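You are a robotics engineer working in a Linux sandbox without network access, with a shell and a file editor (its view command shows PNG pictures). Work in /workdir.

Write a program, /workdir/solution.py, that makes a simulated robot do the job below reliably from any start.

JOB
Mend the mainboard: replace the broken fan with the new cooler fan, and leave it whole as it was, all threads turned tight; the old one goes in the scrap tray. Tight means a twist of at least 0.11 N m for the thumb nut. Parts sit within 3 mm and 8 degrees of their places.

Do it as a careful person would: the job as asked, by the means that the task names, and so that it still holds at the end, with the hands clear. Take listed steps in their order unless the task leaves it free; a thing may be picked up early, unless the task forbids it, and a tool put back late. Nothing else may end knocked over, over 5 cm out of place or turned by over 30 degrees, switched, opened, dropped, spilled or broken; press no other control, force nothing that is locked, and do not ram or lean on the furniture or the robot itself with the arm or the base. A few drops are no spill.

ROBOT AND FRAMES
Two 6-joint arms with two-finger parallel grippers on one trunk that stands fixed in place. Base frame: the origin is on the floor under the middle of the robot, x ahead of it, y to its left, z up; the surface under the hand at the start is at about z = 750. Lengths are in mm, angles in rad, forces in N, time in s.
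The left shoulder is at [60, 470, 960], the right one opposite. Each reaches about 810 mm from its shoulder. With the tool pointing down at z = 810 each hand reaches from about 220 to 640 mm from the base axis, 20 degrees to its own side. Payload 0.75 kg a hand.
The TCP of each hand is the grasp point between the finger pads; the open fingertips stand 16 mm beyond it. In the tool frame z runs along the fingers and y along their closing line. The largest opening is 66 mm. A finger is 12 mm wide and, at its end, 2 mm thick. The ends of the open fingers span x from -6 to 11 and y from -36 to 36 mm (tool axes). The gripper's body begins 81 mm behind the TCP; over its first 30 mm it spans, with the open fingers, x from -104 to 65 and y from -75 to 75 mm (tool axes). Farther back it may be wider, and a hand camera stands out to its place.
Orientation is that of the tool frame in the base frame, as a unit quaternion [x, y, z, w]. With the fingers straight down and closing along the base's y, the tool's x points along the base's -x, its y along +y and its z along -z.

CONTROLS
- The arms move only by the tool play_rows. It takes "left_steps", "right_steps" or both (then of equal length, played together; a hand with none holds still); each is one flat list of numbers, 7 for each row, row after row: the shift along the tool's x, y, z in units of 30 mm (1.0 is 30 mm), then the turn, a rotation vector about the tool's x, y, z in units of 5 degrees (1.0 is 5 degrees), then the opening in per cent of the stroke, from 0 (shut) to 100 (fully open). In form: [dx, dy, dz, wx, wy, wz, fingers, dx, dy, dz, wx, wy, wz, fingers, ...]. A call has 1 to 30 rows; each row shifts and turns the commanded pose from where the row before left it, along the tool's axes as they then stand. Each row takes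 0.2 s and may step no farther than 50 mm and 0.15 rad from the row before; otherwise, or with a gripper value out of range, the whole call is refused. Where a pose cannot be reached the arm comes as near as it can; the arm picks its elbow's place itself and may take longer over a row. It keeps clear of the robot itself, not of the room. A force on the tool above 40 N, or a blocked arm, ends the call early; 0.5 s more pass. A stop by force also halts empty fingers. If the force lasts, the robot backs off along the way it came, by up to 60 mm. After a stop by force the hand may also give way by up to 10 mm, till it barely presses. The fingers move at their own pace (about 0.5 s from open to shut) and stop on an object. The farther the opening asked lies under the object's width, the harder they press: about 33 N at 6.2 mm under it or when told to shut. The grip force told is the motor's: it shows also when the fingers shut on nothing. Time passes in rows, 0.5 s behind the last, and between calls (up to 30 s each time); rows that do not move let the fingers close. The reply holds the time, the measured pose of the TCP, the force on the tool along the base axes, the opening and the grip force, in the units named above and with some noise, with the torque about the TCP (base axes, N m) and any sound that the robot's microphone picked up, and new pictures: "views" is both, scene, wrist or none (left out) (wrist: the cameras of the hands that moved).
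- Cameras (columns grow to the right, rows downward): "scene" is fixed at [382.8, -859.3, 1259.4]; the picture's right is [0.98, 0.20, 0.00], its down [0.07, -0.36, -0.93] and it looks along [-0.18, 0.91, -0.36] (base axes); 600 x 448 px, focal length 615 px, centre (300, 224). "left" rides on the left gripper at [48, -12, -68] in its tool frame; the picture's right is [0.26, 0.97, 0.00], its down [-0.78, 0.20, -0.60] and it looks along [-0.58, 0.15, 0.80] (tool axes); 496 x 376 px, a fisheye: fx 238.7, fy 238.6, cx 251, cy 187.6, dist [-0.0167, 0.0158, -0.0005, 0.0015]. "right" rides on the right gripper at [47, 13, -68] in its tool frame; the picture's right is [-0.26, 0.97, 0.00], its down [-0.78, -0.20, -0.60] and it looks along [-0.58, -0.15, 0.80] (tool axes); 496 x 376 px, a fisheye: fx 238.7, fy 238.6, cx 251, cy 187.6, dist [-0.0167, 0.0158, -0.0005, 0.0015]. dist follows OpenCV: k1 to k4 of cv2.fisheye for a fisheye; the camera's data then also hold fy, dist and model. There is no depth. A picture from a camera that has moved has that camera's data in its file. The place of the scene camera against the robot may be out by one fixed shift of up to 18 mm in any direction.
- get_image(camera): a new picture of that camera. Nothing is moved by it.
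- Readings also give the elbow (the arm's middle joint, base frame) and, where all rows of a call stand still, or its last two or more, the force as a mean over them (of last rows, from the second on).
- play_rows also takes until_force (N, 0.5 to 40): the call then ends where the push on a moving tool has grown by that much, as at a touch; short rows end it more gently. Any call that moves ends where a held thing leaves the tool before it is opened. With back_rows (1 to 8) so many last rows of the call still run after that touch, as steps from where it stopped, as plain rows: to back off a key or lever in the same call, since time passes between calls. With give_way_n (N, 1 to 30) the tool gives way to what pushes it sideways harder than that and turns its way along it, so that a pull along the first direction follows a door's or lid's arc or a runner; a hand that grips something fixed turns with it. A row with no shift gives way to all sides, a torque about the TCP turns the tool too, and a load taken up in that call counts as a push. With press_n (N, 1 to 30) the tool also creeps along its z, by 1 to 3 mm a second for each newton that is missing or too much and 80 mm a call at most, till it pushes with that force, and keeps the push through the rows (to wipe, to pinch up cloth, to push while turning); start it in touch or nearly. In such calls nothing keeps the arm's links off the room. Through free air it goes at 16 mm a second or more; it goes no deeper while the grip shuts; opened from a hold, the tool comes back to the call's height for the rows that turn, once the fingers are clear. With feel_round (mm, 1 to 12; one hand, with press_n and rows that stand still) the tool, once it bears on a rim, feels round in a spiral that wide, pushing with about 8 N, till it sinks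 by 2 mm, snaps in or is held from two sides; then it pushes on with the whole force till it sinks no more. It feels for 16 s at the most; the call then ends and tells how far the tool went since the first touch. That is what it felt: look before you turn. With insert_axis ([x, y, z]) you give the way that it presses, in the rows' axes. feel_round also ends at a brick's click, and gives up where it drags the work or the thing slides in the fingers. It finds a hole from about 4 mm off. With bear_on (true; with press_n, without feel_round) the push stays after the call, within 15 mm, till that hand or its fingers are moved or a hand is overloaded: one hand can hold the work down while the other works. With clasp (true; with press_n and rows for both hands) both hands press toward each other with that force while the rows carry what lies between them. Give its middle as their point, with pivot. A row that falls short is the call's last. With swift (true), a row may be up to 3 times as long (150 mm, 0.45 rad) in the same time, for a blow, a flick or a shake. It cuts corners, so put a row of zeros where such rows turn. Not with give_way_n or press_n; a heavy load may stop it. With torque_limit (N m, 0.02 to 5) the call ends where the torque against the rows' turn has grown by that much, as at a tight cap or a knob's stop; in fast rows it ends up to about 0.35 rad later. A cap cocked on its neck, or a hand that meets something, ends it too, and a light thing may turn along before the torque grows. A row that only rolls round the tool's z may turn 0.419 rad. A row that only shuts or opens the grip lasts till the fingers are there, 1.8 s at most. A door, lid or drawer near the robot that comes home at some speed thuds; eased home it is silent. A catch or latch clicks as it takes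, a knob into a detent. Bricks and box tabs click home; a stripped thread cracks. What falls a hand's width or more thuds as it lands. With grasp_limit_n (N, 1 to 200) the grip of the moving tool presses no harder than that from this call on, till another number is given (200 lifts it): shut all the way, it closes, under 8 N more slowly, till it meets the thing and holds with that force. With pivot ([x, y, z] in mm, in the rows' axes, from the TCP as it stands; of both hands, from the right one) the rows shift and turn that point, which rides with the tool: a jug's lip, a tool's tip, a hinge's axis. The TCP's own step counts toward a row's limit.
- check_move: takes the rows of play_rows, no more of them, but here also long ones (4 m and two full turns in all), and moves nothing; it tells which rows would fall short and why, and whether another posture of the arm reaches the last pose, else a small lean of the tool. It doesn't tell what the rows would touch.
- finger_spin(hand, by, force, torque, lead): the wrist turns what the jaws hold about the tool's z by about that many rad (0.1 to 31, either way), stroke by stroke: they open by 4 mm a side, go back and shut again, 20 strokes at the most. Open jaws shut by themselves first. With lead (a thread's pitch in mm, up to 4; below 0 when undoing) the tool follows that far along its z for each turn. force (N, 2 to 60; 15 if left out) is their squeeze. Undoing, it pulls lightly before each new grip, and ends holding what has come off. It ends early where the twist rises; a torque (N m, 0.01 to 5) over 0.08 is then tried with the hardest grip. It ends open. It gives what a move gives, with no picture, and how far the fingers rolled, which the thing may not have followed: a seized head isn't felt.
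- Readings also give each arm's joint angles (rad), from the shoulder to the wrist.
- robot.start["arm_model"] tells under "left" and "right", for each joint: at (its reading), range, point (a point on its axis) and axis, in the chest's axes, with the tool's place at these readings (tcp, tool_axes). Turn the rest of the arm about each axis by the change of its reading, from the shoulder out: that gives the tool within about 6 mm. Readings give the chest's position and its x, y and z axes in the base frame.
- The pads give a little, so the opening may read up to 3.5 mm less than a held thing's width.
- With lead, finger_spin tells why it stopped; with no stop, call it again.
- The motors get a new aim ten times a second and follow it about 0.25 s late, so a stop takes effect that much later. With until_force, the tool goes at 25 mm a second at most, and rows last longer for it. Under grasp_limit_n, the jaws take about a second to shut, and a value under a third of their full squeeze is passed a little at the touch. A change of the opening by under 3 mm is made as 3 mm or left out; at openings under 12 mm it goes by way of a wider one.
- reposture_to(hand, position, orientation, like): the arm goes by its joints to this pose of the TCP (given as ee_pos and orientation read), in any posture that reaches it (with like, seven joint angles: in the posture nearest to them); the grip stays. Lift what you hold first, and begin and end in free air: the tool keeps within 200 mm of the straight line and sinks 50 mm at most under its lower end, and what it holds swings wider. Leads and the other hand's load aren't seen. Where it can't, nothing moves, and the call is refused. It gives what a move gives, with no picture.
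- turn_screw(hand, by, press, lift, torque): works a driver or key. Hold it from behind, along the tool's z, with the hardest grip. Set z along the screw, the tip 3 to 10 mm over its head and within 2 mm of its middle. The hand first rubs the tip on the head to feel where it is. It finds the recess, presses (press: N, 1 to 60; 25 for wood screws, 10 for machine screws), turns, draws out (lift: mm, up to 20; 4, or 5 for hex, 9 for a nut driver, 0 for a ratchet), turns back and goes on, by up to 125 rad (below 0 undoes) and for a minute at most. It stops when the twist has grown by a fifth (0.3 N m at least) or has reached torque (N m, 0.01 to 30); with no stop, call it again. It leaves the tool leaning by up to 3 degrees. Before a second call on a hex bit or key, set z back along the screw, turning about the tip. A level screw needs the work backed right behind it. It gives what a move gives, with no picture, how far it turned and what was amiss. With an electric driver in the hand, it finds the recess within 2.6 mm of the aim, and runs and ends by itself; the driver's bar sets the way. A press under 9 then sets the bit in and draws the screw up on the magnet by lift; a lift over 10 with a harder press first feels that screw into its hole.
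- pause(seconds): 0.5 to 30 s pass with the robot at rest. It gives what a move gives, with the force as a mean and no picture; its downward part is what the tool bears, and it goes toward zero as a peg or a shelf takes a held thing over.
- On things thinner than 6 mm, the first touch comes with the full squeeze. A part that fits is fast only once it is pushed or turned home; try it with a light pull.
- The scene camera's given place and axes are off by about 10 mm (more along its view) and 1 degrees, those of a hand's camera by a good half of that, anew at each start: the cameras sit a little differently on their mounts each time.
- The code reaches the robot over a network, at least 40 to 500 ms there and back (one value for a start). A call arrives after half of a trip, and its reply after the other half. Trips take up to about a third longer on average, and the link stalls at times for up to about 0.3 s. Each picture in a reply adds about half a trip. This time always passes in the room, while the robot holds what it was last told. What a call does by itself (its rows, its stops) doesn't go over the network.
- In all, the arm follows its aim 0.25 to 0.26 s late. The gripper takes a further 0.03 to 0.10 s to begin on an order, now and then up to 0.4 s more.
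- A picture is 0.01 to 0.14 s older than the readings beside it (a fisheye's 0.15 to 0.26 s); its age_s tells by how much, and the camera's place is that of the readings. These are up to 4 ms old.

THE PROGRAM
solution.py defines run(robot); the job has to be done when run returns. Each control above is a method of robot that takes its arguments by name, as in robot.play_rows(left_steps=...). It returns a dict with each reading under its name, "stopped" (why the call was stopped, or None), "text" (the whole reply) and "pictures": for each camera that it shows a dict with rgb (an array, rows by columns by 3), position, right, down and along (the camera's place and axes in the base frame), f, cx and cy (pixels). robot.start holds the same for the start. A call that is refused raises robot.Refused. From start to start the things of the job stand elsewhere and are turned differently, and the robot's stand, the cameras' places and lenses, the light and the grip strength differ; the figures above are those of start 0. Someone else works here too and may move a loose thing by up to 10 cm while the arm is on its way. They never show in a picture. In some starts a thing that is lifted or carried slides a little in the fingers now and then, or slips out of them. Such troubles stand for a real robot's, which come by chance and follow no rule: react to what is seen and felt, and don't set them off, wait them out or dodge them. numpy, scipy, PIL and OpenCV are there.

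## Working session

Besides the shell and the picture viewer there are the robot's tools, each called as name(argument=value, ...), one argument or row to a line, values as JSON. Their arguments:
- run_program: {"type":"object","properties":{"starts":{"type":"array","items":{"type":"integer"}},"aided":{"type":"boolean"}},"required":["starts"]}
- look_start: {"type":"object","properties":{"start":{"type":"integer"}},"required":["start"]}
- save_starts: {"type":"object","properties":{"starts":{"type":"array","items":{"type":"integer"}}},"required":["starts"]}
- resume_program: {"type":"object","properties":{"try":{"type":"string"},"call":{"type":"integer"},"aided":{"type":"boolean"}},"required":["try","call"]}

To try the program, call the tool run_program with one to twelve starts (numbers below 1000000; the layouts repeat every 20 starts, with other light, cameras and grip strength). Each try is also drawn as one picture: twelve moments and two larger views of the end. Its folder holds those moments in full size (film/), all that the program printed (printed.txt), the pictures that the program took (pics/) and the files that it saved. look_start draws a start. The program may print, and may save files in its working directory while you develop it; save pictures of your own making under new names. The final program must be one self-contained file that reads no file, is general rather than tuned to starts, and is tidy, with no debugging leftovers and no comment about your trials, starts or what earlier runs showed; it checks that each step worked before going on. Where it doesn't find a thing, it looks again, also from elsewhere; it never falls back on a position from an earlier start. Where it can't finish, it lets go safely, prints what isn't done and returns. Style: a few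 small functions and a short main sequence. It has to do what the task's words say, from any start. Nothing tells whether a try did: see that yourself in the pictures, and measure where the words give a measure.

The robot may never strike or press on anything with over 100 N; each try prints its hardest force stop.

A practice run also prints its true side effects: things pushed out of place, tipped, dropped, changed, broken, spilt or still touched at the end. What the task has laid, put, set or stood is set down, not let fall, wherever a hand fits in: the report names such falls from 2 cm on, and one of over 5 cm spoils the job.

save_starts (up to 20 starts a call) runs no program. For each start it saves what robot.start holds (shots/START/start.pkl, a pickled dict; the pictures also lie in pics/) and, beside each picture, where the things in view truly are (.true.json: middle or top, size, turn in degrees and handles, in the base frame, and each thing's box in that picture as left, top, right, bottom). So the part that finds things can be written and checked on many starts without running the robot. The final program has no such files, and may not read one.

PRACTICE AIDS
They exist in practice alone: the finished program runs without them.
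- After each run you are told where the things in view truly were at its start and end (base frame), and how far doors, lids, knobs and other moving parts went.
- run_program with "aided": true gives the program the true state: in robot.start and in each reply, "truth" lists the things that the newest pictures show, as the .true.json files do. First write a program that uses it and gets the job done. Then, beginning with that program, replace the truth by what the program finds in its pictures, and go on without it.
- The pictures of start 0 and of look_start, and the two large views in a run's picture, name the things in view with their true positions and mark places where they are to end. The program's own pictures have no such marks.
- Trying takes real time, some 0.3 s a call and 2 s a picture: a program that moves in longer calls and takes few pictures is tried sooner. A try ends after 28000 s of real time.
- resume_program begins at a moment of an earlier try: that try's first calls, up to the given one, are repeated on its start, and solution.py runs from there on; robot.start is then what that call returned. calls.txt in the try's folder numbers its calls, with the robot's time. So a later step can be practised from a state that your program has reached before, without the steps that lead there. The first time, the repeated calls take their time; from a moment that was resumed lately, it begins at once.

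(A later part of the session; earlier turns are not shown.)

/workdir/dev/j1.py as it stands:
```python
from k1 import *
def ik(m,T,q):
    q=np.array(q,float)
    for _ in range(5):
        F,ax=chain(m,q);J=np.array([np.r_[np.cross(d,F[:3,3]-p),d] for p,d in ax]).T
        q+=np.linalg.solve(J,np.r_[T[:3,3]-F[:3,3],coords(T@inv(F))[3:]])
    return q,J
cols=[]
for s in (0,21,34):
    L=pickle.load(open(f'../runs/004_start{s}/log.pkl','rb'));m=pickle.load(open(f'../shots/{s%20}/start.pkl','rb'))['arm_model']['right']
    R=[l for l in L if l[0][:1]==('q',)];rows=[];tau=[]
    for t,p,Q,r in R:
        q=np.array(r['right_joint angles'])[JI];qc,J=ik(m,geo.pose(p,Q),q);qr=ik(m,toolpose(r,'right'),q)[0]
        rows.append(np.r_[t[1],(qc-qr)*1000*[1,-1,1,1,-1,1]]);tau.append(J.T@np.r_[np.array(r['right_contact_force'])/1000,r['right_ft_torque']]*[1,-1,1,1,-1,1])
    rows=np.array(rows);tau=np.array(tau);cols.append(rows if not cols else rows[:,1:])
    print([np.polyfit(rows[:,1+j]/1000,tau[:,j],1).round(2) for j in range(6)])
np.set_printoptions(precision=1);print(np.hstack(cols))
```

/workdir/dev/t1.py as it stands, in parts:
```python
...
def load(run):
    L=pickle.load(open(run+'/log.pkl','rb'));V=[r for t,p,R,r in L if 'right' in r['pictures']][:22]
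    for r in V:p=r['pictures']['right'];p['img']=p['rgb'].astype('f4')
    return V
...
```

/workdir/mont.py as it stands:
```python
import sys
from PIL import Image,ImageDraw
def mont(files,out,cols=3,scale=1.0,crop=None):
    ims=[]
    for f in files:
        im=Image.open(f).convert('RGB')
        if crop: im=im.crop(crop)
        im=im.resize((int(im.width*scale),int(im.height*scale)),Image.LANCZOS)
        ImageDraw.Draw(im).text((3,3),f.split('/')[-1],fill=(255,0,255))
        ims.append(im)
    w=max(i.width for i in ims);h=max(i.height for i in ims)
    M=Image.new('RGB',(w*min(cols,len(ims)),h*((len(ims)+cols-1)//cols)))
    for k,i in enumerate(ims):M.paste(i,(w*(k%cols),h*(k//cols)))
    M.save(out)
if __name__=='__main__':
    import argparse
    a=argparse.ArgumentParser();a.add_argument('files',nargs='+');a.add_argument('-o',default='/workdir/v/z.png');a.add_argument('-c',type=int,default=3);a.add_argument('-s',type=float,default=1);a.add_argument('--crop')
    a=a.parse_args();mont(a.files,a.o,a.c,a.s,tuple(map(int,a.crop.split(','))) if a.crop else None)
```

```bash
cd /workdir/dev; python3 j1.py
```

```text
[array([-40.96,  -0.02]), array([23.63, -0.61]), array([-255.34,   -1.05]), array([-17.33,   0.21]), array([184.13,   0.21]), array([-7.09, -0.06])]
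[array([-39.68,  -0.04]), array([22.55, -0.56]), array([-294.58,   -0.33]), array([-23.44,   0.24]), array([220.04,  -0.13]), array([-7.64, -0.02])]
[array([-29.54,   0.  ]), array([ 2.11, -0.31]), array([-231.  ,    0.06]), array([-21.82,   0.07]), array([167.88,  -0.42]), array([-2.18, -0.01])]
[[  0.    2.6  19.7   4.8  12.2   1.8  -0.5   2.1  20.    6.2   9.3   2.2  -2.2   4.2  19.    8.2   3.2   8.7   3.5]
 [  0.    2.7  19.3   4.7  12.2   1.9  -0.3   2.1  20.    6.2   9.3   2.2  -2.2   4.9  19.6   9.9   1.4  10.9   4.8]
 [  0.    2.5  19.1   4.4  12.2   1.9  -0.6   2.   19.4   5.7   9.3   2.3  -0.2   4.8  19.1   9.5   1.4  10.9   4.8]
 [  0.    2.5  19.    4.6  12.2   2.2  -0.5   1.8  19.1   5.6   9.3   2.4  -0.4   4.8  18.9   9.6   1.4  11.2   4.8]
 [ 10.    0.5  23.8   9.5  18.7  12.   -9.1   2.8  22.3   9.2  12.3   7.5   1.1   6.   19.1  11.    5.8  11.2   0. ]
 [ 20.    3.   21.1   5.2  17.6   5.5  -1.9   1.3  22.7   9.9  14.8   8.    0.6   4.5  16.7   7.9   9.4   7.7   1.1]
 [ 30.    1.   21.6   5.5  18.4   6.3  -3.9   2.   18.7   5.5  14.5   6.9  -4.7   3.2  20.1   8.5   6.8   7.6  -3.1]
 [ 32.    2.2  22.5   5.5  19.2   5.7  -4.2   2.7  20.4   6.9  16.5   8.7  -3.9   2.   20.5   9.3   8.8   9.8  -6.5]
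 [ 34.    0.4  21.1   6.4  20.    8.2  -5.5   2.   17.3   4.4  11.9   5.6  -4.    3.3  22.1  11.   10.8  11.9  -5.2]
 [ 36.    2.1  17.6   4.5  16.6   7.8  -3.5   3.9  18.6   4.9  12.7   5.2  -1.7   3.5  20.2   8.2  10.5   9.6  -4. ]
 [ 38.    3.3  20.2   6.9  15.5   8.9  -3.    2.1  20.4   8.4  14.7   8.8  -1.4   2.7  21.3  11.5  12.5  13.6  -4.8]
 [ 40.    1.2  21.2   6.3  17.5   9.4  -1.    3.1  22.2  10.1  16.7  10.7  -0.5   3.1  22.2  11.5   5.5  12.6  -4.8]
 [ 40.    1.3  20.9   6.   17.5   9.3  -0.9   3.   21.8   9.4  16.7  10.5  -0.5   3.1  21.5  11.2   5.5  13.   -4.8]
 [ 40.    1.1  20.8   5.8  17.5   9.2  -1.1   1.6  21.1   8.8  16.7  10.5  -2.    3.4  20.3   9.4   4.4  10.7  -2. ]
 [ 30.   -3.1   9.2  -5.6  10.8   0.  -10.7  -6.9  10.8  -1.5   6.9   0.4 -10.6  -3.6   9.2  -2.3   1.3  -1.1  -3.6]
 [ 25.   -0.4   4.9  -9.9   8.8  -4.3  -7.4  -3.1   5.1  -7.4   7.2  -0.8 -10.9  -0.4   6.2  -2.7  -1.    4.5  -1.7]
 [ 20.    0.    0.7 -14.   10.   -8.  -11.6  -2.6  -0.6 -11.9   5.2  -4.   -1.6  -3.4  -0.3  -5.1   1.9   4.   -5.9]
 [ 18.   -3.   -1.6 -14.9  14.2  -7.3  -9.3  -1.5  -1.1 -12.1   3.2  -5.6  -0.5  -2.3  -2.8  -5.6  -1.2   2.3  -4.4]
 [ 16.   -1.4  -0.1 -12.2  10.8  -2.7  -9.1  -3.8  -3.5  -9.2  13.9  -2.9  -3.7  -3.2  -4.6  -7.4  -1.3  -0.7  -8. ]
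 [ 14.   -0.8  -1.5 -12.7  13.8  -4.2  -8.6  -5.3  -5.1 -10.3  11.9  -4.3  -5.2  -1.7  -4.4  -2.9  -0.9   5.1  -7.6]
 [ 12.   -1.2   0.9  -8.7  12.3  -0.2  -9.3  -6.1  -6.3 -10.3   9.9  -5.2  -6.   -1.   -1.7  -0.7  -5.5   6.4  -6. ]
 [ 10.    0.8  -1.2  -9.1  10.4  -0.5  -7.3  -4.2  -4.7  -9.3   9.8  -1.8  -6.9  -3.6  -4.6  -3.6   2.9   0.8  -6.5]
 [  0.   -2.5  -2.1 -14.3  11.6  -7.2 -11.3  -1.8  -2.8  -4.3   4.9   5.1  -6.4   1.2  -7.8  -7.4  -2.5   4.3  -5.5]
 [-10.   -0.6  -4.1 -14.4  11.1  -6.7  -5.3  -4.6  -9.8 -13.4   5.4  -4.   -7.1  -1.4 -11.9 -14.6  -2.   -5.5  -1.9]
 [-10.    0.2  -1.6 -12.8  11.7  -3.1  -4.7  -2.8  -4.3  -6.1   4.3   3.3  -4.8  -1.6  -9.6 -10.7  -0.9  -2.3  -2.6]
 [-10.    0.1  -1.1 -11.6  11.7  -2.5  -4.8  -2.6  -3.8  -5.    4.3   3.9  -4.6  -1.7  -9.   -9.6  -0.9  -1.6  -2.7]
 [-10.    0.2  -0.8 -10.9  11.7  -2.1  -4.7  -2.6  -3.5  -4.2   4.3   4.4  -4.5  -2.1  -8.   -7.7  -0.9  -0.8  -3.1]
 [  0.   -1.8   9.2  -0.2  20.7   4.5  -4.3   1.9   5.3   3.3  12.7   4.4   2.5   1.4   1.3  -1.3   5.3   1.4   1.9]
 [  5.    3.3  12.9   0.2  16.4  -2.6  -5.4   0.9  10.6   6.3  13.3   5.   -4.9   3.9   6.7   4.2  10.8   3.8  -8. ]
 [ 10.    1.7  18.1   2.   22.5   0.9  -9.5   1.7  15.8   6.9  16.4   6.7  -3.4   4.7  12.7   9.2   7.2  10.4  -3.8]
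 [ 12.    3.8  14.7  -4.4  18.4  -1.4  -4.9   1.9  18.    6.6  11.2   3.5  -2.5   3.5  12.3   7.6   8.    9.5  -4.5]
 [ 14.    3.4  16.   -3.4  20.3   0.4  -3.2   1.7  20.    7.9  11.4   5.9   2.    4.8  14.4   9.7   9.9  11.5  -3.2]
 [ 16.    0.9  17.   -0.6  18.    1.9  -5.8   1.2  21.    8.8  13.3   7.8   1.5   3.9  15.6   6.2  10.3   2.6  -3.4]
 [ 18.    1.5  18.9   1.5  19.9   4.2  -3.3   0.4  22.1   8.7  15.3   8.6   0.7   0.   17.3   7.4  12.3   4.1  -7.3]
 [ 20.    1.8  20.2   2.1  18.8   4.9  -7.6   2.4  20.9   6.4  10.6   4.1  -0.7   2.2  19.8  10.    1.5   6.3  -0.2]
 [ 20.    1.6  19.9   2.   18.8   5.1  -7.8   2.4  20.3   5.9  10.6   4.1  -0.7   2.2  18.7   7.2   1.5   4.7  -0.1]
 [ 20.    1.7  19.5   1.8  18.8   5.3  -7.7   2.3  19.9   5.3  10.6   3.9  -0.8   2.2  18.2   6.6   1.5   4.5  -0.1]]
```

```bash
mkdir -p /workdir/src && cd /workdir/src && cat > a_geometry.py <<'EOF'
"""Replace the mainboard's broken fan with the new one and build the stack up again."""
import cv2
import numpy as np
from scipy.ndimage import gaussian_filter1d
from scipy.optimize import least_squares
from scipy.spatial.transform import Rotation

inv, norm = np.linalg.inv, np.linalg.norm
TABLE = 750.0


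class Trouble(Exception):
    """A step did not work and cannot be mended."""


# ---------------------------------------------------------------- poses

def pose(place=(0, 0, 0), turn=(0, 0, 0)):
    T = np.eye(4)
    T[:3, :3], T[:3, 3] = Rotation.from_rotvec(turn).as_matrix(), place
    return T


def upright(x, y, z, yaw=0.0):
    return pose((x, y, z), (0, 0, yaw))


def turn_of(T):
    return Rotation.from_matrix(T[:3, :3]).as_rotvec()


def yaw_of(T):
    return np.arctan2(T[1, 0] - T[0, 1], T[0, 0] + T[1, 1])


def raised(T, height):
    return pose((0, 0, height)) @ T


def apply(T, points):
    return np.asarray(points, float) @ T[:3, :3].T + T[:3, 3]


def hand_down(place, yaw=0.0, lean=0.0):
    """Tool pose with the fingers down, leaning about their closing line."""
    return upright(*place, yaw) @ pose(turn=(0, np.pi - lean, 0))

EOF
cat > b_models.py <<'EOF'

# ---------------------------------------------------------------- shapes of the things
# A shape is a table of edge points: x, y, outward normal, foot and top height,
# the colour direction in which the inside is brighter, and a flag for thin lines.

BRIGHT, GOLD, RED = (1, .5, 1), (1, .7, -.3), (1, -.7, -.5)


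def prism(x, y, half_x, half_y, radius, foot, top, tint, step=3.0):
    """Upright box with rounded corners; a foot of nan is not seen."""
    rows = []
    for angle in np.arange(4) * np.pi / 2:
        n = np.array([np.cos(angle), np.sin(angle)])
        t = np.array([-n[1], n[0]])
        out, half = abs(n) @ (half_x, half_y), abs(t) @ (half_x, half_y) - radius
        for s in np.linspace(-half, half, round(2 * half / step) + 2)[1:-1]:
            rows.append([*(out * n + s * t), *n])
        count = max(2, round(radius * 1.6 / step)) if radius else 0
        for k in range(count):
            d = np.cos((k + .5) * np.pi / 2 / count) * n + np.sin((k + .5) * np.pi / 2 / count) * t
            rows.append([*((out - radius) * n + half * t + radius * d), *d])
    rest = [foot, top, *(np.array(tint) / norm(tint)), 0]
    return np.c_[np.array(rows) + (x, y, 0, 0), np.tile(rest, (len(rows), 1))]


def disc(x, y, radius, foot, top, tint, step=1.5):
    return prism(x, y, radius, radius, radius, foot, top, tint, step)


def stripe(a, b, z, tint, count=20):
    t = np.subtract(b, a) / norm(np.subtract(b, a))
    rest = [-t[1], t[0], z, z, *(np.array(tint) / norm(tint)), 1]
    return np.c_[np.linspace(a, b, count), np.tile(rest, (count, 1))]


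def corners(shape):
    points = np.vstack([shape[:, [0, 1, 4]], shape[:, [0, 1, 5]]])
    return points[~np.isnan(points[:, 2])]


# The mainboard on its mat, about the foot of the fan stack.
BOARD = np.vstack(
    [prism(.1, 0, 94.8, 99.75, 0, np.nan, 8.1, (-1, 0, 1), 5),
     prism(.2, 0, 84.8, 84.8, 0, 16.7, 17.4, (-1, -.4, -1), 5),
     prism(-3.95, -77.9, 26.1, 5.05, 0, np.nan, 30.8, BRIGHT),
     disc(-51.8, 0, 10.6, np.nan, 21.7, BRIGHT, 3),
     stripe((-72, -16), (-72, 66), 28.6, GOLD)]
    + [stripe((-60, y), (50, y), 23.75, GOLD) for y in (-65.9, -55.9)]
    + [prism(x, y, 2.75, 2.8, 0, np.nan, 27.7, BRIGHT) for x in (-67.2, 55.6) for y in (-65.9, -55.9)]
    + [disc(-26 + 12.48 * k, 61.9, 3.35, 26.5, 26.5, BRIGHT, 3) for k in range(6)]
    + [prism(x, y, half, half, 0, 17.6, 19.1, (.5, -1, .3))
       for x, y, half in ((-54.75, -34.95, 8.9), (-53.25, 25.4, 4.4), (-52.8, 52.9, 6.95))]
    + [prism(74.9, y, 11.1, half, 0, top, top, BRIGHT) for y, half, top in
       ((-56, 7, 47.6), (-24, 16, 30.6), (9.9, 9, 45.6), (34.9, 9, 45.6), (57.9, 8, 33.6))])
HEAT_SINK = corners(prism(0, 0, 31, 31, 1, 18, 47.6, BRIGHT, 99))
STUDS = ((-20, 20), (20, -20))
STUD_TOP = 110.6
# Corners round one finger, in the tool frame with the jaws shut.
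FINGER = np.array([(6, 0, 16), (-4, 0, 16), (6, 2, 16), (-4, 2, 16), (25, 0, -38), (25, 14, -38), (-25, 0, -50),
                   (32, 0, -48), (32, 18, -48), (-25, 14, -50), (16, 8, -11), (-14, 0, -17)], float)

EOF
cat > c_vision.py <<'EOF'

# ---------------------------------------------------------------- seeing

class View:
    """A picture of a hand's camera, with the hand's pose at the time."""

    def __init__(self, picture, tool, mount, width):
        self.lens, self.image = picture, picture["rgb"].astype("f4")
        self.tool, self.camera = tool, tool @ mount
        self.to_camera = inv(self.camera)
        rows, columns = np.indices(self.image.shape[:2])
        dark_rim = np.hypot(columns - picture["cx"], rows - picture["cy"]) > 240
        jaws = [apply(tool, (FINGER + (0, width / 2, 0)) * (1, side, 1)) for side in (1, -1)]
        self.clear = self.without(jaws, ~dark_rim, 3)

    def pixels(self, points):
        P = apply(self.to_camera, points)
        r = np.hypot(P[..., 0], P[..., 1]) + 1e-9
        angle = np.arctan2(r, P[..., 2])
        scale = angle * np.polyval([*self.lens["dist"][::-1], 1], angle ** 2) / r
        return P[..., :2] * scale[..., None] * (self.lens["f"], self.lens["fy"]) + (self.lens["cx"], self.lens["cy"])

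    def without(self, bodies, clear=None, margin=2):
        """Mask of the picture less what these convex bodies hide."""
        clear = (self.clear if clear is None else clear).astype("u1")
        for body in bodies:
            hull = cv2.convexHull(self.pixels(body).round().astype("i4"))
            cv2.fillConvexPoly(clear, hull, 0)
            cv2.polylines(clear, [hull], True, 0, 2 * margin + 1)
        return clear

    def plan(self, centre, half, z, grain):
        """The plane at height z as seen from above: its points, colours and where it shows."""
        steps = np.arange(-half, half + grain / 2, grain)
        points = np.stack(np.meshgrid(centre[0] + steps, centre[1] + steps, [z], indexing="ij"), -1)[:, :, 0]
        uv = self.pixels(points)
        return points, sample(self.image, uv), sample(self.clear, uv) > 0

    def edges(self, T, shape, reach, clear):
        """Outline points of a shape at T, and the picture's edges next to them."""
        eye = apply(inv(T), self.camera[:3, 3])
        front = ((eye[:2] - shape[:, :2]) * shape[:, 2:4]).sum(1) > 0
        P = np.c_[shape[:, :2], np.where(front, shape[:, 4], shape[:, 5])]
        shape, P = shape[~np.isnan(P[:, 2])], P[~np.isnan(P[:, 2])]
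        uv = self.pixels(apply(T, P))
        along = self.pixels(apply(T, P + shape[:, [3, 2, 2]] * (-.1, .1, 0))) - uv
        along /= norm(along, axis=1, keepdims=True)
        across = along[:, ::-1] * (-1, 1)
        s = np.arange(-reach - 3, reach + 3.1, .5)
        line = uv[:, None] + s[:, None] * across[:, None]
        colours = sum(sample(self.image, line + k * along[:, None]) for k in (-1, 0, 1)) / 3
        profile = (colours * shape[:, None, 6:9]).sum(2)
        e = np.where(shape[:, 9:] > 0, -6 * gaussian_filter1d(profile, 2, order=2),
                     -2 * gaussian_filter1d(profile, 1.4, order=1))
        peak = (e > np.roll(e, 1, 1)) & (e >= np.roll(e, -1, 1)) & (abs(s) <= reach)
        score = peak * e * np.exp(-.5 * (s / reach) ** 2)
        i, j = np.arange(len(P)), score.argmax(1)
        a, b, c = e[i, j - 1], e[i, j], e[i, j + 1]
        shift = s[j] + .25 * (a - c) / np.minimum(a - 2 * b + c, -1e-6)
        shown = sample(clear, uv[:, None])[:, 0] > 0
        found = shown & (score[i, j] > 2.5)
        return P[found], (uv + shift[:, None] * across)[found], across[found], shown.sum()

    def fit(self, guess, shape, spread, reaches, clear):
        """Pose at which the shape's outline lies on the picture's edges, and the share of it that does."""
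        x, firmness = np.zeros(6), np.diag(1 / np.square(spread))
        nudges = np.array([.05] * 3 + [5e-4] * 3)
        for reach in reaches:
            P, uv, across, shown = self.edges(guess @ pose(x[:3], x[3:]), shape, reach, clear)

            def miss(x):
                return ((self.pixels(apply(guess @ pose(x[:3], x[3:]), P)) - uv) * across).sum(1)

            start, first = x, miss(x)
            J = np.stack([miss(x + d) - first for d in np.diag(nudges)], 1) / nudges
            for width in np.geomspace(reach / 1.5, reach / 5, 6):
                r = first + J @ (x - start)
                w = 1 / (1 + (r / width) ** 2) ** 2 / (reach / 3) ** 2
                x = x - np.linalg.solve(J.T @ (w[:, None] * J) + firmness, J.T @ (w * r) + firmness @ x)
        return guess @ pose(x[:3], x[3:]), (abs(miss(x)) < .7).sum() / max(shown, len(shape) / 5)


def sample(image, uv):
    return cv2.remap(image, uv[..., 0].astype("f4"), uv[..., 1].astype("f4"), cv2.INTER_LINEAR)


def fit_board(view, guess, top=116.0, held=(), tries=1):
    """The board's pose near a guess, or None. The stack up to `top` and held bodies hide parts of it."""
    stack = corners(prism(0, 0, 28, 28, 8, 47, top, BRIGHT, 99))
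    scatter = np.random.default_rng(0)
    for attempt in range(tries):
        T = guess @ pose(*scatter.normal(size=(2, 3)) * [[4, 4, 10], [.07, .07, .04]]) if attempt else guess
        for reaches in ((14, 10, 7, 5, 3), (3, 2, 1.5)):
            clear = view.without([apply(T, HEAT_SINK), apply(T, stack), *held])
            T, share = view.fit(T, BOARD, [15, 15, 15, .1, .1, .1], reaches, clear)
        view.share, view.tries = share, attempt
        if share > .7:
            return T
    return None


def search_board(view):
    """The board's pose from the largest green patch of the picture, or None."""
    points, colours, shown = view.plan(view.tool[:2, 3], 400, TABLE + 17, 2)
    green = shown & (colours[..., 1] > 1.25 * colours[..., 0] + 5) & (colours[..., 1] > 1.1 * colours[..., 2])
    green = cv2.morphologyEx(green.astype("u1"), cv2.MORPH_CLOSE, np.ones((9, 9)))
    count, labels, stats, _ = cv2.connectedComponentsWithStats(green)
    if count < 2 or stats[1:, 4].max() < 2000:
        return None
    centre, _, degrees = cv2.minAreaRect(points[labels == 1 + stats[1:, 4].argmax()][:, :2].astype("f4"))
    for yaw in np.radians((degrees + 45) % 90 - 45 + np.array([0, 90, -90, 180])):
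        board = fit_board(view, upright(*centre, TABLE, yaw), tries=40)
        if board is not None:
            return board
    return None

EOF
cat > d_arm.py <<'EOF'

# ---------------------------------------------------------------- the arms

JOINTS = [0, 1, 3, 4, 5, 6]
STROKE = 66.0
FRICTION = np.array([2.0, 11.0, 8.0, 3.5, 5.0, 2.5]) / 1000  # how far a joint trails its aim, rad


class Arm:
    """One arm. Its poses are true ones: readings set right by the joint offsets that calibrate() finds."""

    def __init__(self, robot, side):
        self.robot, self.side = robot, side
        model, chest = robot.start["arm_model"][side], np.array(robot.start["chest position"])
        self.zero, self.range, points, axes = (np.array(model[k])[JOINTS] for k in ("at", "range", "point", "axis"))
        self.points, self.axes = points + chest, axes / norm(axes, axis=1, keepdims=True)
        self.rest = pose(chest + model["tcp"], turn_of(np.array(model["tool_axes"]).T))
        self.offsets = np.zeros(6)
        self.read(robot.start)
        lens = robot.start["pictures"][side]
        self.mount = inv(self.tool) @ pose(lens["position"], turn_of(np.c_[lens["right"], lens["down"], lens["along"]]))
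        self.aim, self.sag, self.way, self.opening = self.q.copy(), np.zeros(6), np.zeros(6), STROKE

    def chain(self, q):
        """Tool pose at these joint angles, and its Jacobian."""
        T, lines = np.eye(4), []
        for point, axis, angle in zip(self.points, self.axes, q - self.zero):
            lines.append((apply(T, point), T[:3, :3] @ axis))
            step = pose(turn=axis * angle)
            step[:3, 3] = point - step[:3, :3] @ point
            T = T @ step
        T, (points, axes) = T @ self.rest, np.swapaxes(lines, 0, 1)
        return T, np.c_[np.cross(axes, T[:3, 3] - points), axes].T

    def solve(self, goal, q):
        """Joint angles near q that give this pose, or None."""
        for _ in range(30):
            T, J = self.chain(q)
            error = np.r_[goal[:3, 3] - T[:3, 3], turn_of(goal @ inv(T))]
            if norm(error[:3]) < .01 and norm(error[3:]) < 1e-4:
                return q
            step = np.linalg.solve(J, error)
            q = q + step * min(1, .4 / abs(step).max())
        return None

    def joints_for(self, goal):
        """Readings at which the tool is at this pose, or None if it is out of reach."""
        heading = np.arctan2(*(goal[:2, 3] - self.points[0, :2])[::-1]) * self.axes[0, 2]
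        q = np.array([heading, .3, 1.5, 0, 1.3, 0])
        q[5] = turn_of(inv(self.chain(q)[0]) @ goal)[2] * np.sign(self.axes[5] @ self.rest[:3, 2])
        q = self.solve(goal, q)
        if q is None:
            return None
        q = (q - self.offsets + np.pi) % (2 * np.pi) - np.pi
        return q if (q > self.range[:, 0] + .12).all() and (q < self.range[:, 1] - .12).all() else None

    def read(self, reply):
        q = np.array(reply[self.side + "_joint angles"])[JOINTS]
        T = self.chain(q)[0]
        T[:3, 3] = reply[self.side + "_ee_pos"]
        finer = self.solve(T, q)
        self.q, self.width, self.reply = q if finer is None else finer, reply[self.side + "_gripper_width"], reply
        return reply

    @property
    def tool(self):
        return self.chain(self.q + self.offsets)[0]

    def play(self, aims, **options):
        """Play one row for each aim (joint angles)."""
        for first in range(0, len(aims), 30):
            rows, before = [], self.chain(self.aim)[0]
            for aim in aims[first:first + 30]:
                after = self.chain(aim)[0]
                step, before = inv(before) @ after, after
                rows += [*step[:3, 3] / 30, *np.degrees(turn_of(step)) / 5, 100 * self.opening / STROKE]
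            self.read(self.robot.play_rows(**{self.side + "_steps": [float(v) for v in rows]}, **options))
            self.aim = aim
            if self.reply["stopped"]:
                return False
        return True

    def move(self, goal, pace=30.0, **options):
        """Go to a pose in a straight line, `pace` mm a row, leading each joint by its friction."""
        end, start = self.joints_for(goal), self.tool
        if end is None:
            raise Trouble(f"the {self.side} hand cannot reach {goal[:3, 3].round()}")
        swing = abs(end - self.q)
        count = int(max(norm(goal[:3, 3] - start[:3, 3]) / pace, (swing[[0, 3, 5]].sum() + swing[[1, 2, 4]].max()) / .1)) + 1
        aims, last = [], self.q
        for share in np.arange(1, count + 1) / count:
            q = self.q + share * (end - self.q) + self.offsets
            T = self.chain(q)[0]
            T[:3, 3] = start[:3, 3] + share * (goal[:3, 3] - start[:3, 3])
            straight = self.solve(T, q)
            q = (q if straight is None else straight) - self.offsets
            moving = abs(q - last) > 4e-4
            self.way, last = np.where(moving, np.sign(q - last), self.way), np.where(moving, q, last)
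            aims.append(q + self.sag + FRICTION * self.way)
        before = self.q
        arrived = self.play(aims + aims[-1:], **options)
        if arrived:
            slid = (self.q - before) * self.way > .002
            self.sag += .7 * slid * (self.aim - self.q - FRICTION * self.way - self.sag)
        return arrived

    def settle(self, goal, within=.5, pace=30.0):
        """Go to a pose and make up for what the soft joints leave."""
        self.move(goal, pace)
        end = self.joints_for(goal)
        for self.count in range(8):
            T, J = self.chain(self.q + self.offsets)
            if norm(T[:3, 3] - goal[:3, 3]) < within and norm(turn_of(inv(T) @ goal)) < within / 50:
                break
            error = end - self.q
            error *= abs(error) * np.maximum(norm(J[:3], axis=0), 60) > .5 * within
            way = np.where(error != 0, np.sign(error), self.way)
            self.play([self.aim + error + .8 * FRICTION * (way - self.way)] * 2)
            self.way = way

    def look(self):
        reply = self.play([self.aim], views="wrist") and self.reply
        return View(self.reply["pictures"][self.side], self.tool, self.mount, self.width)

    def calibrate(self, sights, board, nominal, board_known):
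        """Joint offsets, camera mount and board pose from sights (readings, board in the camera)."""
        def unpack(x):
            return x[:6], pose(x[6:9]) @ nominal @ pose(turn=x[9:12]), board @ upright(*x[12:])

        def misfit(x):
            offsets, mount, place = unpack(x)
            errors = [inv(place) @ self.chain(q + offsets)[0] @ mount @ seen for q, seen in sights]
            return np.hstack([np.r_[E[:3, 3], 150 * turn_of(E)] / .3 for E in errors] + [x / spread])

        spread = np.array([.03, .01, .01, .08, .02, .05, 7, 3, 7, .01, .01, .01]
                          + ([1, 1, 1, .005] if board_known else [99, 99, 1, 1]))
        best = least_squares(misfit, np.zeros(16), x_scale=spread, loss="soft_l1", f_scale=2)
        self.offsets, self.mount, board = unpack(best.x)
        self.dbg = best
        return board

EOF
cat > /workdir/build.py <<'EOF'
import sys,glob
parts=sorted(glob.glob('/workdir/src/[a-y]_*.py'))
s=''.join(open(p).read() for p in parts)
for extra in sys.argv[1:]: s+='\n'+open(extra).read()
open('/workdir/solution.py','w').write(s.rstrip()+'\n')
compile(s,'solution.py','exec');print(len(s.splitlines()),'lines')
EOF
cd /workdir; python3 -c "
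import pickle
s=pickle.load(open('shots/0/start.pkl','rb'));print(s.keys())"
```

```text
dict_keys(['stopped', 'text', 't', 'left_ee_pos', 'left_orientation', 'left_contact_force', 'left_ft_torque', 'left_gripper_width', 'left_grip_force', 'left_joint angles', 'left_elbow', 'right_ee_pos', 'right_orientation', 'right_contact_force', 'right_ft_torque', 'right_gripper_width', 'right_grip_force', 'right_joint angles', 'right_elbow', 'chest position', 'chest axes', 'pictures', 'arm_model'])
```

```bash
cd /workdir/src && cat > e_calibrate.py <<'EOF'

# ---------------------------------------------------------------- getting to know the arms

HOME = {"left": hand_down((330, 400, 1000)), "right": hand_down((330, -500, 1000))}
SIGHTS = ((0, 0, 0), (0, .4, 0), (0, 0, 1.2), (0, 0, 2.4), (-1, .35, .3), (1, .35, -.3), (0, 0, -2.4), (0, 0, -1.2))


def sight_pose(arm, target, swing, lean, roll):
    """A pose within reach from which the hand's camera has the target in full view."""
    heading = np.arctan2(*(target[:2] - arm.points[0, :2])[::-1])
    for more in np.arange(0, 1.01, .1):
        T = upright(*target, heading) @ pose(turn=(0, -more, 0)) @ hand_down((0, 0, 0), swing, lean * (1 - .6 * more))
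        T = T @ pose(turn=(0, 0, roll)) @ pose(-arm.mount[:3, 3] - (225 + 230 * more) * np.array([-.25, 0, .97]))
        if T[2, 3] > TABLE + 160 and arm.joints_for(T) is not None:
            return T
    return None


def find_board(arm):
    """Look for the board from several places."""
    for x, y in ((340, -230), (340, -330), (330, -120), (430, -250), (300, -430)):
        arm.move(hand_down((x, y, 1000)))
        view = arm.look()
        board = search_board(view)
        if board is not None:
            return view, board
    raise Trouble("the mainboard is not to be seen")


def calibrate(arm, board, sights):
    """Look at the board from all round to learn the arm's errors. Returns the board's pose."""
    nominal, known = arm.mount, not sights
    for swing, lean, roll in SIGHTS:
        if sights:
            board = arm.calibrate(sights, board, nominal, known)
        goal = sight_pose(arm, apply(board, (0, 0, 20)), swing, lean, roll)
        if goal is None:
            continue
        arm.move(goal)
        view = arm.look()
        seen = fit_board(view, board, tries=20)
        seen = search_board(view) if seen is None else seen
        log('sight', goal[:3, 3], view.share, view.tries, None if seen is None else show(inv(board) @ seen))
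        if seen is not None:
            sights.append((arm.q, view.to_camera @ seen))
    if len(sights) < 5:
        raise Trouble(f"the {arm.side} hand's camera cannot make out the mainboard")
    return arm.calibrate(sights, board, nominal, known)

EOF
cat > /workdir/dev/dbg.py <<'EOF'
import pickle, time
np.set_printoptions(precision=2, suppress=True, linewidth=200)
_LOG = open('log.txt', 'w')
def show(T): return np.r_[T[:3, 3], np.degrees(turn_of(T))]
def log(*a):
    print(*[round(float(x), 2) if isinstance(x, (float, np.floating)) else x for x in a], file=_LOG, flush=True)
def truth(reply, *names):
    return [(t['name'], t.get('centre'), t.get('yaw'), t.get('tilt')) for t in reply.get('truth', []) if not names or any(n in t['name'] for n in names)]
def brief(r, side='right'):
    return r['t'], r[side + '_ee_pos'], 'F', r[side + '_contact_force'], 'M', r[side + '_ft_torque'], 'w', r[side + '_gripper_width'], r[side + '_grip_force'], r['stopped']
def words(r):
    return ' | '.join(l for l in r['text'].splitlines() if not l.startswith(('left_', 'right_', 'chest', 't:', 'truth')))[:600]
EOF
cat > /workdir/dev/e1.py <<'EOF'
def run(robot):
    R, L = Arm(robot, 'right'), Arm(robot, 'left')
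    L.move(HOME['left'])
    view, seen = find_board(R)
    log('found', show(seen), view.share, view.tries)
    board = calibrate(R, upright(*seen[:2, 3], TABLE, yaw_of(seen)), [(R.q, view.to_camera @ seen)])
    log('cal', np.degrees(R.offsets), R.dbg.x[6:9], np.degrees(R.dbg.x[9:12]), show(board), 'rms', (R.dbg.fun[:-16].reshape(-1, 6) * .3).std(0))
    R.move(HOME['right'])
    b2 = calibrate(L, board, [])
    log('cal', np.degrees(L.offsets), L.dbg.x[6:9], np.degrees(L.dbg.x[9:12]), show(b2), 'rms', (L.dbg.fun[:-16].reshape(-1, 6) * .3).std(0))
    L.move(HOME['left'])
    for stud in STUDS:
        for z in (150, 135, 130):
            goal = board @ hand_down((*stud, z))
            R.settle(goal, .4)
            v = R.look(); seen = fit_board(v, board)
            log('settle', R.count, show(inv(goal) @ R.tool), 'board', v.share, None if seen is None else show(inv(board) @ seen), R.sag * 1000)
    pickle.dump(dict(board=board, R={k: getattr(R, k) for k in ('offsets', 'mount', 'aim', 'sag', 'way')}, L={k: getattr(L, k) for k in ('offsets', 'mount', 'aim', 'sag', 'way')}), open('state.pkl', 'wb'))
EOF
cd /workdir; python3 build.py dev/dbg.py dev/e1.py
```

```text
446 lines
```

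run_program(
  starts=[0,25],
  aided=true,
)

```text
start 0: the program crashed; ended at 32 s after 11 calls; force stops 0; side effects: none; picture: runs/005_start0/film.png
truly, at the start (base frame, mm): mainboard middle [288.0, -144.0, 805.0], turned -90.0 degrees; cooler fan middle [345.0, 142.0, 757.0], turned -86.0 degrees; air duct middle [288.0, -144.0, 820.0], turned -90.0 degrees; dust filter middle [288.0, -144.0, 831.0], turned -90.0 degrees; fan grille middle [288.0, -144.0, 840.0], turned -90.0 degrees; brass spacer middle [268.0, -124.0, 849.0], turned -90.0 degrees; brass spacer middle [308.0, -164.0, 849.0], turned -90.0 degrees; thumb nut middle [268.0, -124.0, 860.0], turned -90.0 degrees; thumb nut middle [308.0, -164.0, 860.0], turned -90.0 degrees; broken fan middle [288.0, -144.0, 805.0], turned -90.0 degrees; scrap top [265.0, 242.0, 754.0], turned 133.0 degrees; hard drive middle [492.0, -35.0, 760.0], turned -88.0 degrees; cross screwdriver middle [435.0, -455.0, 765.0], turned -86.0 degrees; usb stick middle [500.0, -470.0, 754.0], turned -80.0 degrees; dock erase button middle [559.0, -475.0, 777.0], slid to -0.0 (shut 0.0, open 2.0); patch lead middle [502.0, 159.0, 753.0]
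truly, at the end (base frame, mm): mainboard middle [288.0, -144.0, 805.0], turned -90.0 degrees; cooler fan middle [345.0, 142.0, 757.0], turned -86.0 degrees; air duct middle [288.0, -144.0, 820.0], turned -90.0 degrees; dust filter middle [288.0, -144.0, 831.0], turned -90.0 degrees; fan grille middle [288.0, -144.0, 840.0], turned -90.0 degrees; brass spacer middle [268.0, -124.0, 849.0], turned -90.0 degrees; brass spacer middle [308.0, -164.0, 849.0], turned -90.0 degrees; thumb nut middle [268.0, -124.0, 860.0], turned -90.0 degrees; thumb nut middle [308.0, -164.0, 860.0], turned -90.0 degrees; broken fan middle [288.0, -144.0, 805.0], turned -90.0 degrees; scrap top [265.0, 242.0, 754.0], turned 133.0 degrees; cross screwdriver middle [435.0, -455.0, 765.0], turned -86.0 degrees; steel parts dish middle [490.0, 335.0, 771.0], turned -90.0 degrees; scrap tray middle [265.0, 242.0, 765.0], turned 133.0 degrees; usb stick middle [500.0, -470.0, 754.0], turned -80.0 degrees; hard drive middle [492.0, -295.0, 760.0], turned -89.0 degrees
truly, parts that move: dock erase button slides from 0 (shut) to 2 (open) mm: -0 at the start, -0 to -0 on the way, -0 at the end; dock clone button slides from 0 (shut) to 2 (open) mm: -0 at the start, -0 to -0 on the way, -0 at the end; label print button slides from 0 (shut) to 2 (open) mm: -0 at the start, -0 to -0 on the way, -0 at the end
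Traceback (most recent call last):
  File "solution.py", line 432, in run
    view, seen = find_board(R)
                 ~~~~~~~~~~^^^
  File "solution.py", line 392, in find_board
    raise Trouble("the mainboard is not to be seen")
<run_path>.Trouble: the mainboard is not to be seen

start 25: the program ran to its end; ended at 201 s after 98 calls; force stops 0; side effects: none; picture: runs/005_start25/film.png
truly, at the start (base frame, mm): mainboard middle [396.0, -343.0, 805.0], turned -96.0 degrees; cooler fan middle [406.0, -118.0, 757.0], turned -76.0 degrees; air duct middle [396.0, -343.0, 820.0], turned -96.0 degrees; dust filter middle [396.0, -343.0, 831.0], turned -96.0 degrees; fan grille middle [396.0, -343.0, 840.0], turned -96.0 degrees; brass spacer middle [378.0, -321.0, 849.0], turned -96.0 degrees; brass spacer middle [413.0, -365.0, 849.0], turned -96.0 degrees; thumb nut middle [378.0, -321.0, 860.0], turned -96.0 degrees; thumb nut middle [413.0, -365.0, 860.0], turned -96.0 degrees; broken fan middle [396.0, -343.0, 805.0], turned -96.0 degrees; scrap top [413.0, 64.0, 754.0], turned 71.0 degrees; scrap tray middle [413.0, 64.0, 765.0], turned 71.0 degrees; case screw middle [572.0, 123.0, 768.0], turned 10.0 degrees; patch lead middle [602.0, -41.0, 753.0]; hard drive middle [593.0, -366.0, 760.0], turned -91.0 degrees; steel parts dish middle [590.0, 135.0, 771.0], turned -90.0 degrees
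truly, at the end (base frame, mm): mainboard middle [396.0, -343.0, 805.0], turned -96.0 degrees; cooler fan middle [406.0, -118.0, 757.0], turned -76.0 degrees; air duct middle [396.0, -343.0, 820.0], turned -96.0 degrees; dust filter middle [396.0, -343.0, 831.0], turned -96.0 degrees; fan grille middle [396.0, -343.0, 840.0], turned -96.0 degrees; brass spacer middle [378.0, -321.0, 849.0], turned -96.0 degrees; brass spacer middle [413.0, -365.0, 849.0], turned -96.0 degrees; thumb nut middle [378.0, -321.0, 860.0], turned -96.0 degrees; thumb nut middle [413.0, -365.0, 860.0], turned -96.0 degrees; broken fan middle [396.0, -343.0, 805.0], turned -96.0 degrees; scrap top [413.0, 64.0, 754.0], turned 71.0 degrees; hard drive middle [593.0, -366.0, 760.0], turned -91.0 degrees; hard drive middle [592.0, -495.0, 760.0], turned -89.0 degrees; hard drive middle [592.0, -235.0, 760.0], turned -89.0 degrees; cross screwdriver middle [535.0, -655.0, 765.0], turned -86.0 degrees; dock clone button middle [659.0, -585.0, 777.0], slid to -0.0 (shut 0.0, open 2.0)
truly, parts that move: dock clone button slides from 0 (shut) to 2 (open) mm: -0 at the start, -0 to -0 on the way, -0 at the end; label print button slides from 0 (shut) to 2 (open) mm: -0 at the start, -0 to -0 on the way, -0 at the end
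```

```bash
cd /workdir; cat runs/005_start25/log.txt; ls runs/005_start0/pics | grep png; python3 mont.py runs/005_start0/pics/00[3-9]_right.png runs/005_start25/pics/0[3-4]*_left.png -c 4 -s .75
```

```text
found [ 382.26 -340.37  739.47    1.21    1.48  -10.  ] 0.87 0
sight [ 389.36 -365.09  915.48] 0.94 0 [ 8.37  3.71  0.67  0.06  0.08 -0.27]
sight [ 320.59 -390.23  914.11] 0.88 0 [ 1.16 -0.29  2.15 -0.67 -0.05 -0.18]
sight [ 382.7  -354.05  915.3 ] 0.92 0 [-0.33  0.52  0.38  0.57 -0.03  0.08]
sight [ 386.3  -337.97  915.17] 0.88 0 [-0.69 -0.35 -0.12  0.21  0.11 -0.05]
sight [ 323.53 -321.48  919.03] 0.86 0 [ 0.52 -0.1   0.46  0.31  0.13  0.13]
sight [ 385.16 -413.95  924.63] 0.73 0 [ 0.03  0.4   0.21  0.18 -0.09 -0.05]
sight [ 405.86 -336.98  915.32] 0.94 0 [ 0.21 -0.2  -0.44  0.04 -0.07 -0.05]
sight [ 410.84 -352.26  915.31] 0.85 0 [-0.2  -0.35 -0.23 -0.05  0.14  0.  ]
cal [ 0.    0.19 -0.34 -2.35  0.38 -2.43] [ 5.    1.48 -6.53] [-0.45  0.49  0.18] [ 397.15 -348.48  751.48    0.      0.     -7.01] rms [0.18 0.18 0.21 0.32 0.43 0.16]
sight [ 333.56 -161.44  982.07] 0.74 0 [ 3.5  -5.83 -1.5  -0.42 -1.    1.81]
sight [ 339.65 -178.17  929.11] 0.73 0 [ 1.8  -0.61  0.06  0.12  0.22  0.15]
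sight [ 370.03 -144.1   995.  ] 0.75 0 [-8.77  6.56 -7.26  0.53  0.17 -0.  ]
sight [ 347.22 -147.89 1027.48] 0.84 0 [-1.04  1.02 -1.11 -0.31 -0.36  0.06]
sight [ 411.13 -143.03  967.95] 0.8 0 [-0.96 -0.64  0.4  -0.   -0.11  0.02]
sight [ 242.77 -201.65  956.34] 0.78 0 [ 0.1   0.25 -0.02  0.29  0.11 -0.01]
sight [ 279.53 -165.64 1015.93] 0.88 0 [-0.01  0.38 -0.24  0.24 -0.05  0.21]
sight [ 278.63 -164.18  983.23] 0.8 0 [ 0.38 -0.03 -0.46  0.05 -0.03  0.03]
cal [-0.59 -0.04  0.33  1.72  0.07 -1.74] [ 4.81  5.49 -6.27] [0.4  0.13 0.01] [ 395.31 -344.78  747.65    0.      0.     -6.5 ] rms [0.27 0.25 0.22 0.26 0.27 0.2 ]
settle 7 [ 0.63 -1.24 -0.48  0.38  0.02  0.05] board 0.94 [ 0.09  0.21  0.18  0.12 -0.07  0.06] [ 4.08 -4.89 -0.82  2.27  3.65  1.83]
settle 7 [ 0.95 -0.39  0.92  0.15  0.5  -0.37] board 0.96 [-0.08 -0.05 -0.05  0.1  -0.01  0.02] [ 4.08 -6.97  2.93  3.23  0.7   1.83]
settle 7 [-1.4   0.11 -0.9   0.02 -0.36  0.1 ] board 0.96 [ 0.06  0.24 -0.12  0.18 -0.01 -0.02] [ 4.08 -6.03 -0.17  3.23  2.98  2.6 ]
settle 4 [ 0.5  -0.13  0.22 -0.02  0.05 -0.15] board 0.91 [-0.35 -0.01 -0.12  0.16  0.15 -0.07] [ 2.   -4.29  1.04  0.6  -3.31  1.9 ]
settle 7 [ 0.15  0.8  -0.93 -0.17  0.06  0.06] board 0.93 [ 0.09  0.28  0.15  0.12  0.01 -0.11] [-1.41 -3.72 -2.33  3.58  1.75 -6.45]
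settle 7 [-0.03 -0.6   0.24  0.14 -0.07 -0.1 ] board 0.93 [ 0.08  0.31 -0.11  0.17 -0.04 -0.02] [-0.19 -7.79 -2.33  3.58 -0.31 -6.45]
000_left.png
000_right.png
000_scene.png
004_right.png
007_right.png
009_right.png
012_right.png
015_right.png
```

View /workdir/v/z.png

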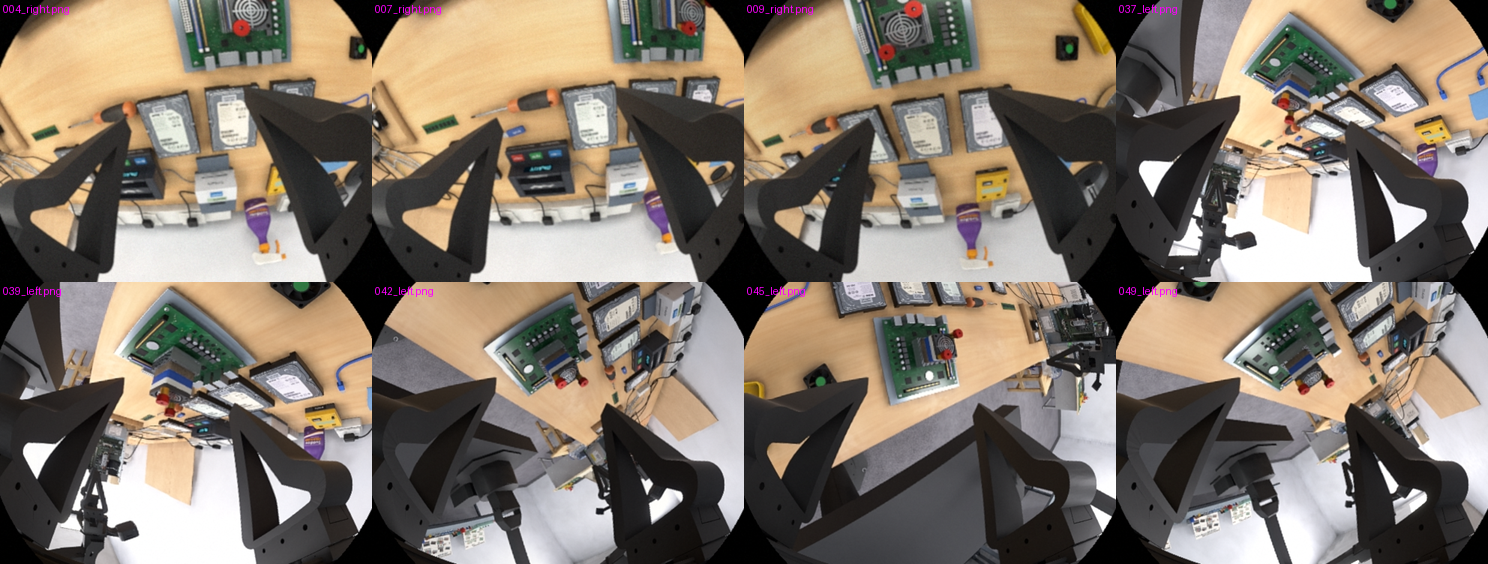

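```bash
cd /workdir; cat > dev/e2.py <<'EOF'
def run(robot):
    R, L = Arm(robot, 'right'), Arm(robot, 'left')
    L.move(HOME['left'])
    R.move(hand_down((350, -250, 930)))
    out = []
    def step(d, n=2):
        R.play([R.aim + np.array(d) / 1000] * n)
        r = R.reply
        out.append(np.r_[R.aim, R.q, r['right_contact_force'], r['right_ft_torque'], np.array(r['right_joint angles'])[JOINTS], r['t']])
    s = np.array([1, -1, 1, 1, -1, 1.])
    step(s * 40); step(s * 10)
    for i in range(6): step(s * 0)
    for i in range(24): step(s * .5)
    for i in range(30): step(-s * 1.5)
    for i in range(6): step(s * 0)
    np.save('out.npy', np.array(out))
EOF
python3 build.py dev/dbg.py dev/e2.py
```

```text
444 lines
```

run_program(
  starts=[25],
)

```text
start 25: the program ran to its end; ended at 91 s after 71 calls; force stops 0; side effects: none; picture: runs/006_start25/film.png
truly, at the start (base frame, mm): mainboard middle [396.0, -343.0, 805.0], turned -96.0 degrees; cooler fan middle [406.0, -118.0, 757.0], turned -76.0 degrees; air duct middle [396.0, -343.0, 820.0], turned -96.0 degrees; dust filter middle [396.0, -343.0, 831.0], turned -96.0 degrees; fan grille middle [396.0, -343.0, 840.0], turned -96.0 degrees; brass spacer middle [378.0, -321.0, 849.0], turned -96.0 degrees; brass spacer middle [413.0, -365.0, 849.0], turned -96.0 degrees; thumb nut middle [378.0, -321.0, 860.0], turned -96.0 degrees; thumb nut middle [413.0, -365.0, 860.0], turned -96.0 degrees; broken fan middle [396.0, -343.0, 805.0], turned -96.0 degrees; scrap top [413.0, 64.0, 754.0], turned 71.0 degrees; scrap tray middle [413.0, 64.0, 765.0], turned 71.0 degrees; case screw middle [572.0, 123.0, 768.0], turned 10.0 degrees; patch lead middle [602.0, -41.0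, 753.0]; hard drive middle [593.0, -366.0, 760.0], turned -91.0 degrees; steel parts dish middle [590.0, 135.0, 771.0], turned -90.0 degrees
truly, at the end (base frame, mm): mainboard middle [396.0, -343.0, 805.0], turned -96.0 degrees; cooler fan middle [406.0, -118.0, 757.0], turned -76.0 degrees; air duct middle [396.0, -343.0, 820.0], turned -96.0 degrees; dust filter middle [396.0, -343.0, 831.0], turned -96.0 degrees; fan grille middle [396.0, -343.0, 840.0], turned -96.0 degrees; brass spacer middle [378.0, -321.0, 849.0], turned -96.0 degrees; brass spacer middle [413.0, -365.0, 849.0], turned -96.0 degrees; thumb nut middle [378.0, -321.0, 860.0], turned -96.0 degrees; thumb nut middle [413.0, -365.0, 860.0], turned -96.0 degrees; broken fan middle [396.0, -343.0, 805.0], turned -96.0 degrees; scrap top [413.0, 64.0, 754.0], turned 71.0 degrees; hard drive middle [592.0, -235.0, 760.0], turned -89.0 degrees; hard drive middle [593.0, -366.0, 760.0], turned -91.0 degrees; scrap tray middle [413.0, 64.0, 765.0], turned 71.0 degrees; patch lead middle [602.0, -41.0, 753.0]; right patch plug middle [668.0, -140.0, 757.0], turned -90.0 degrees
```

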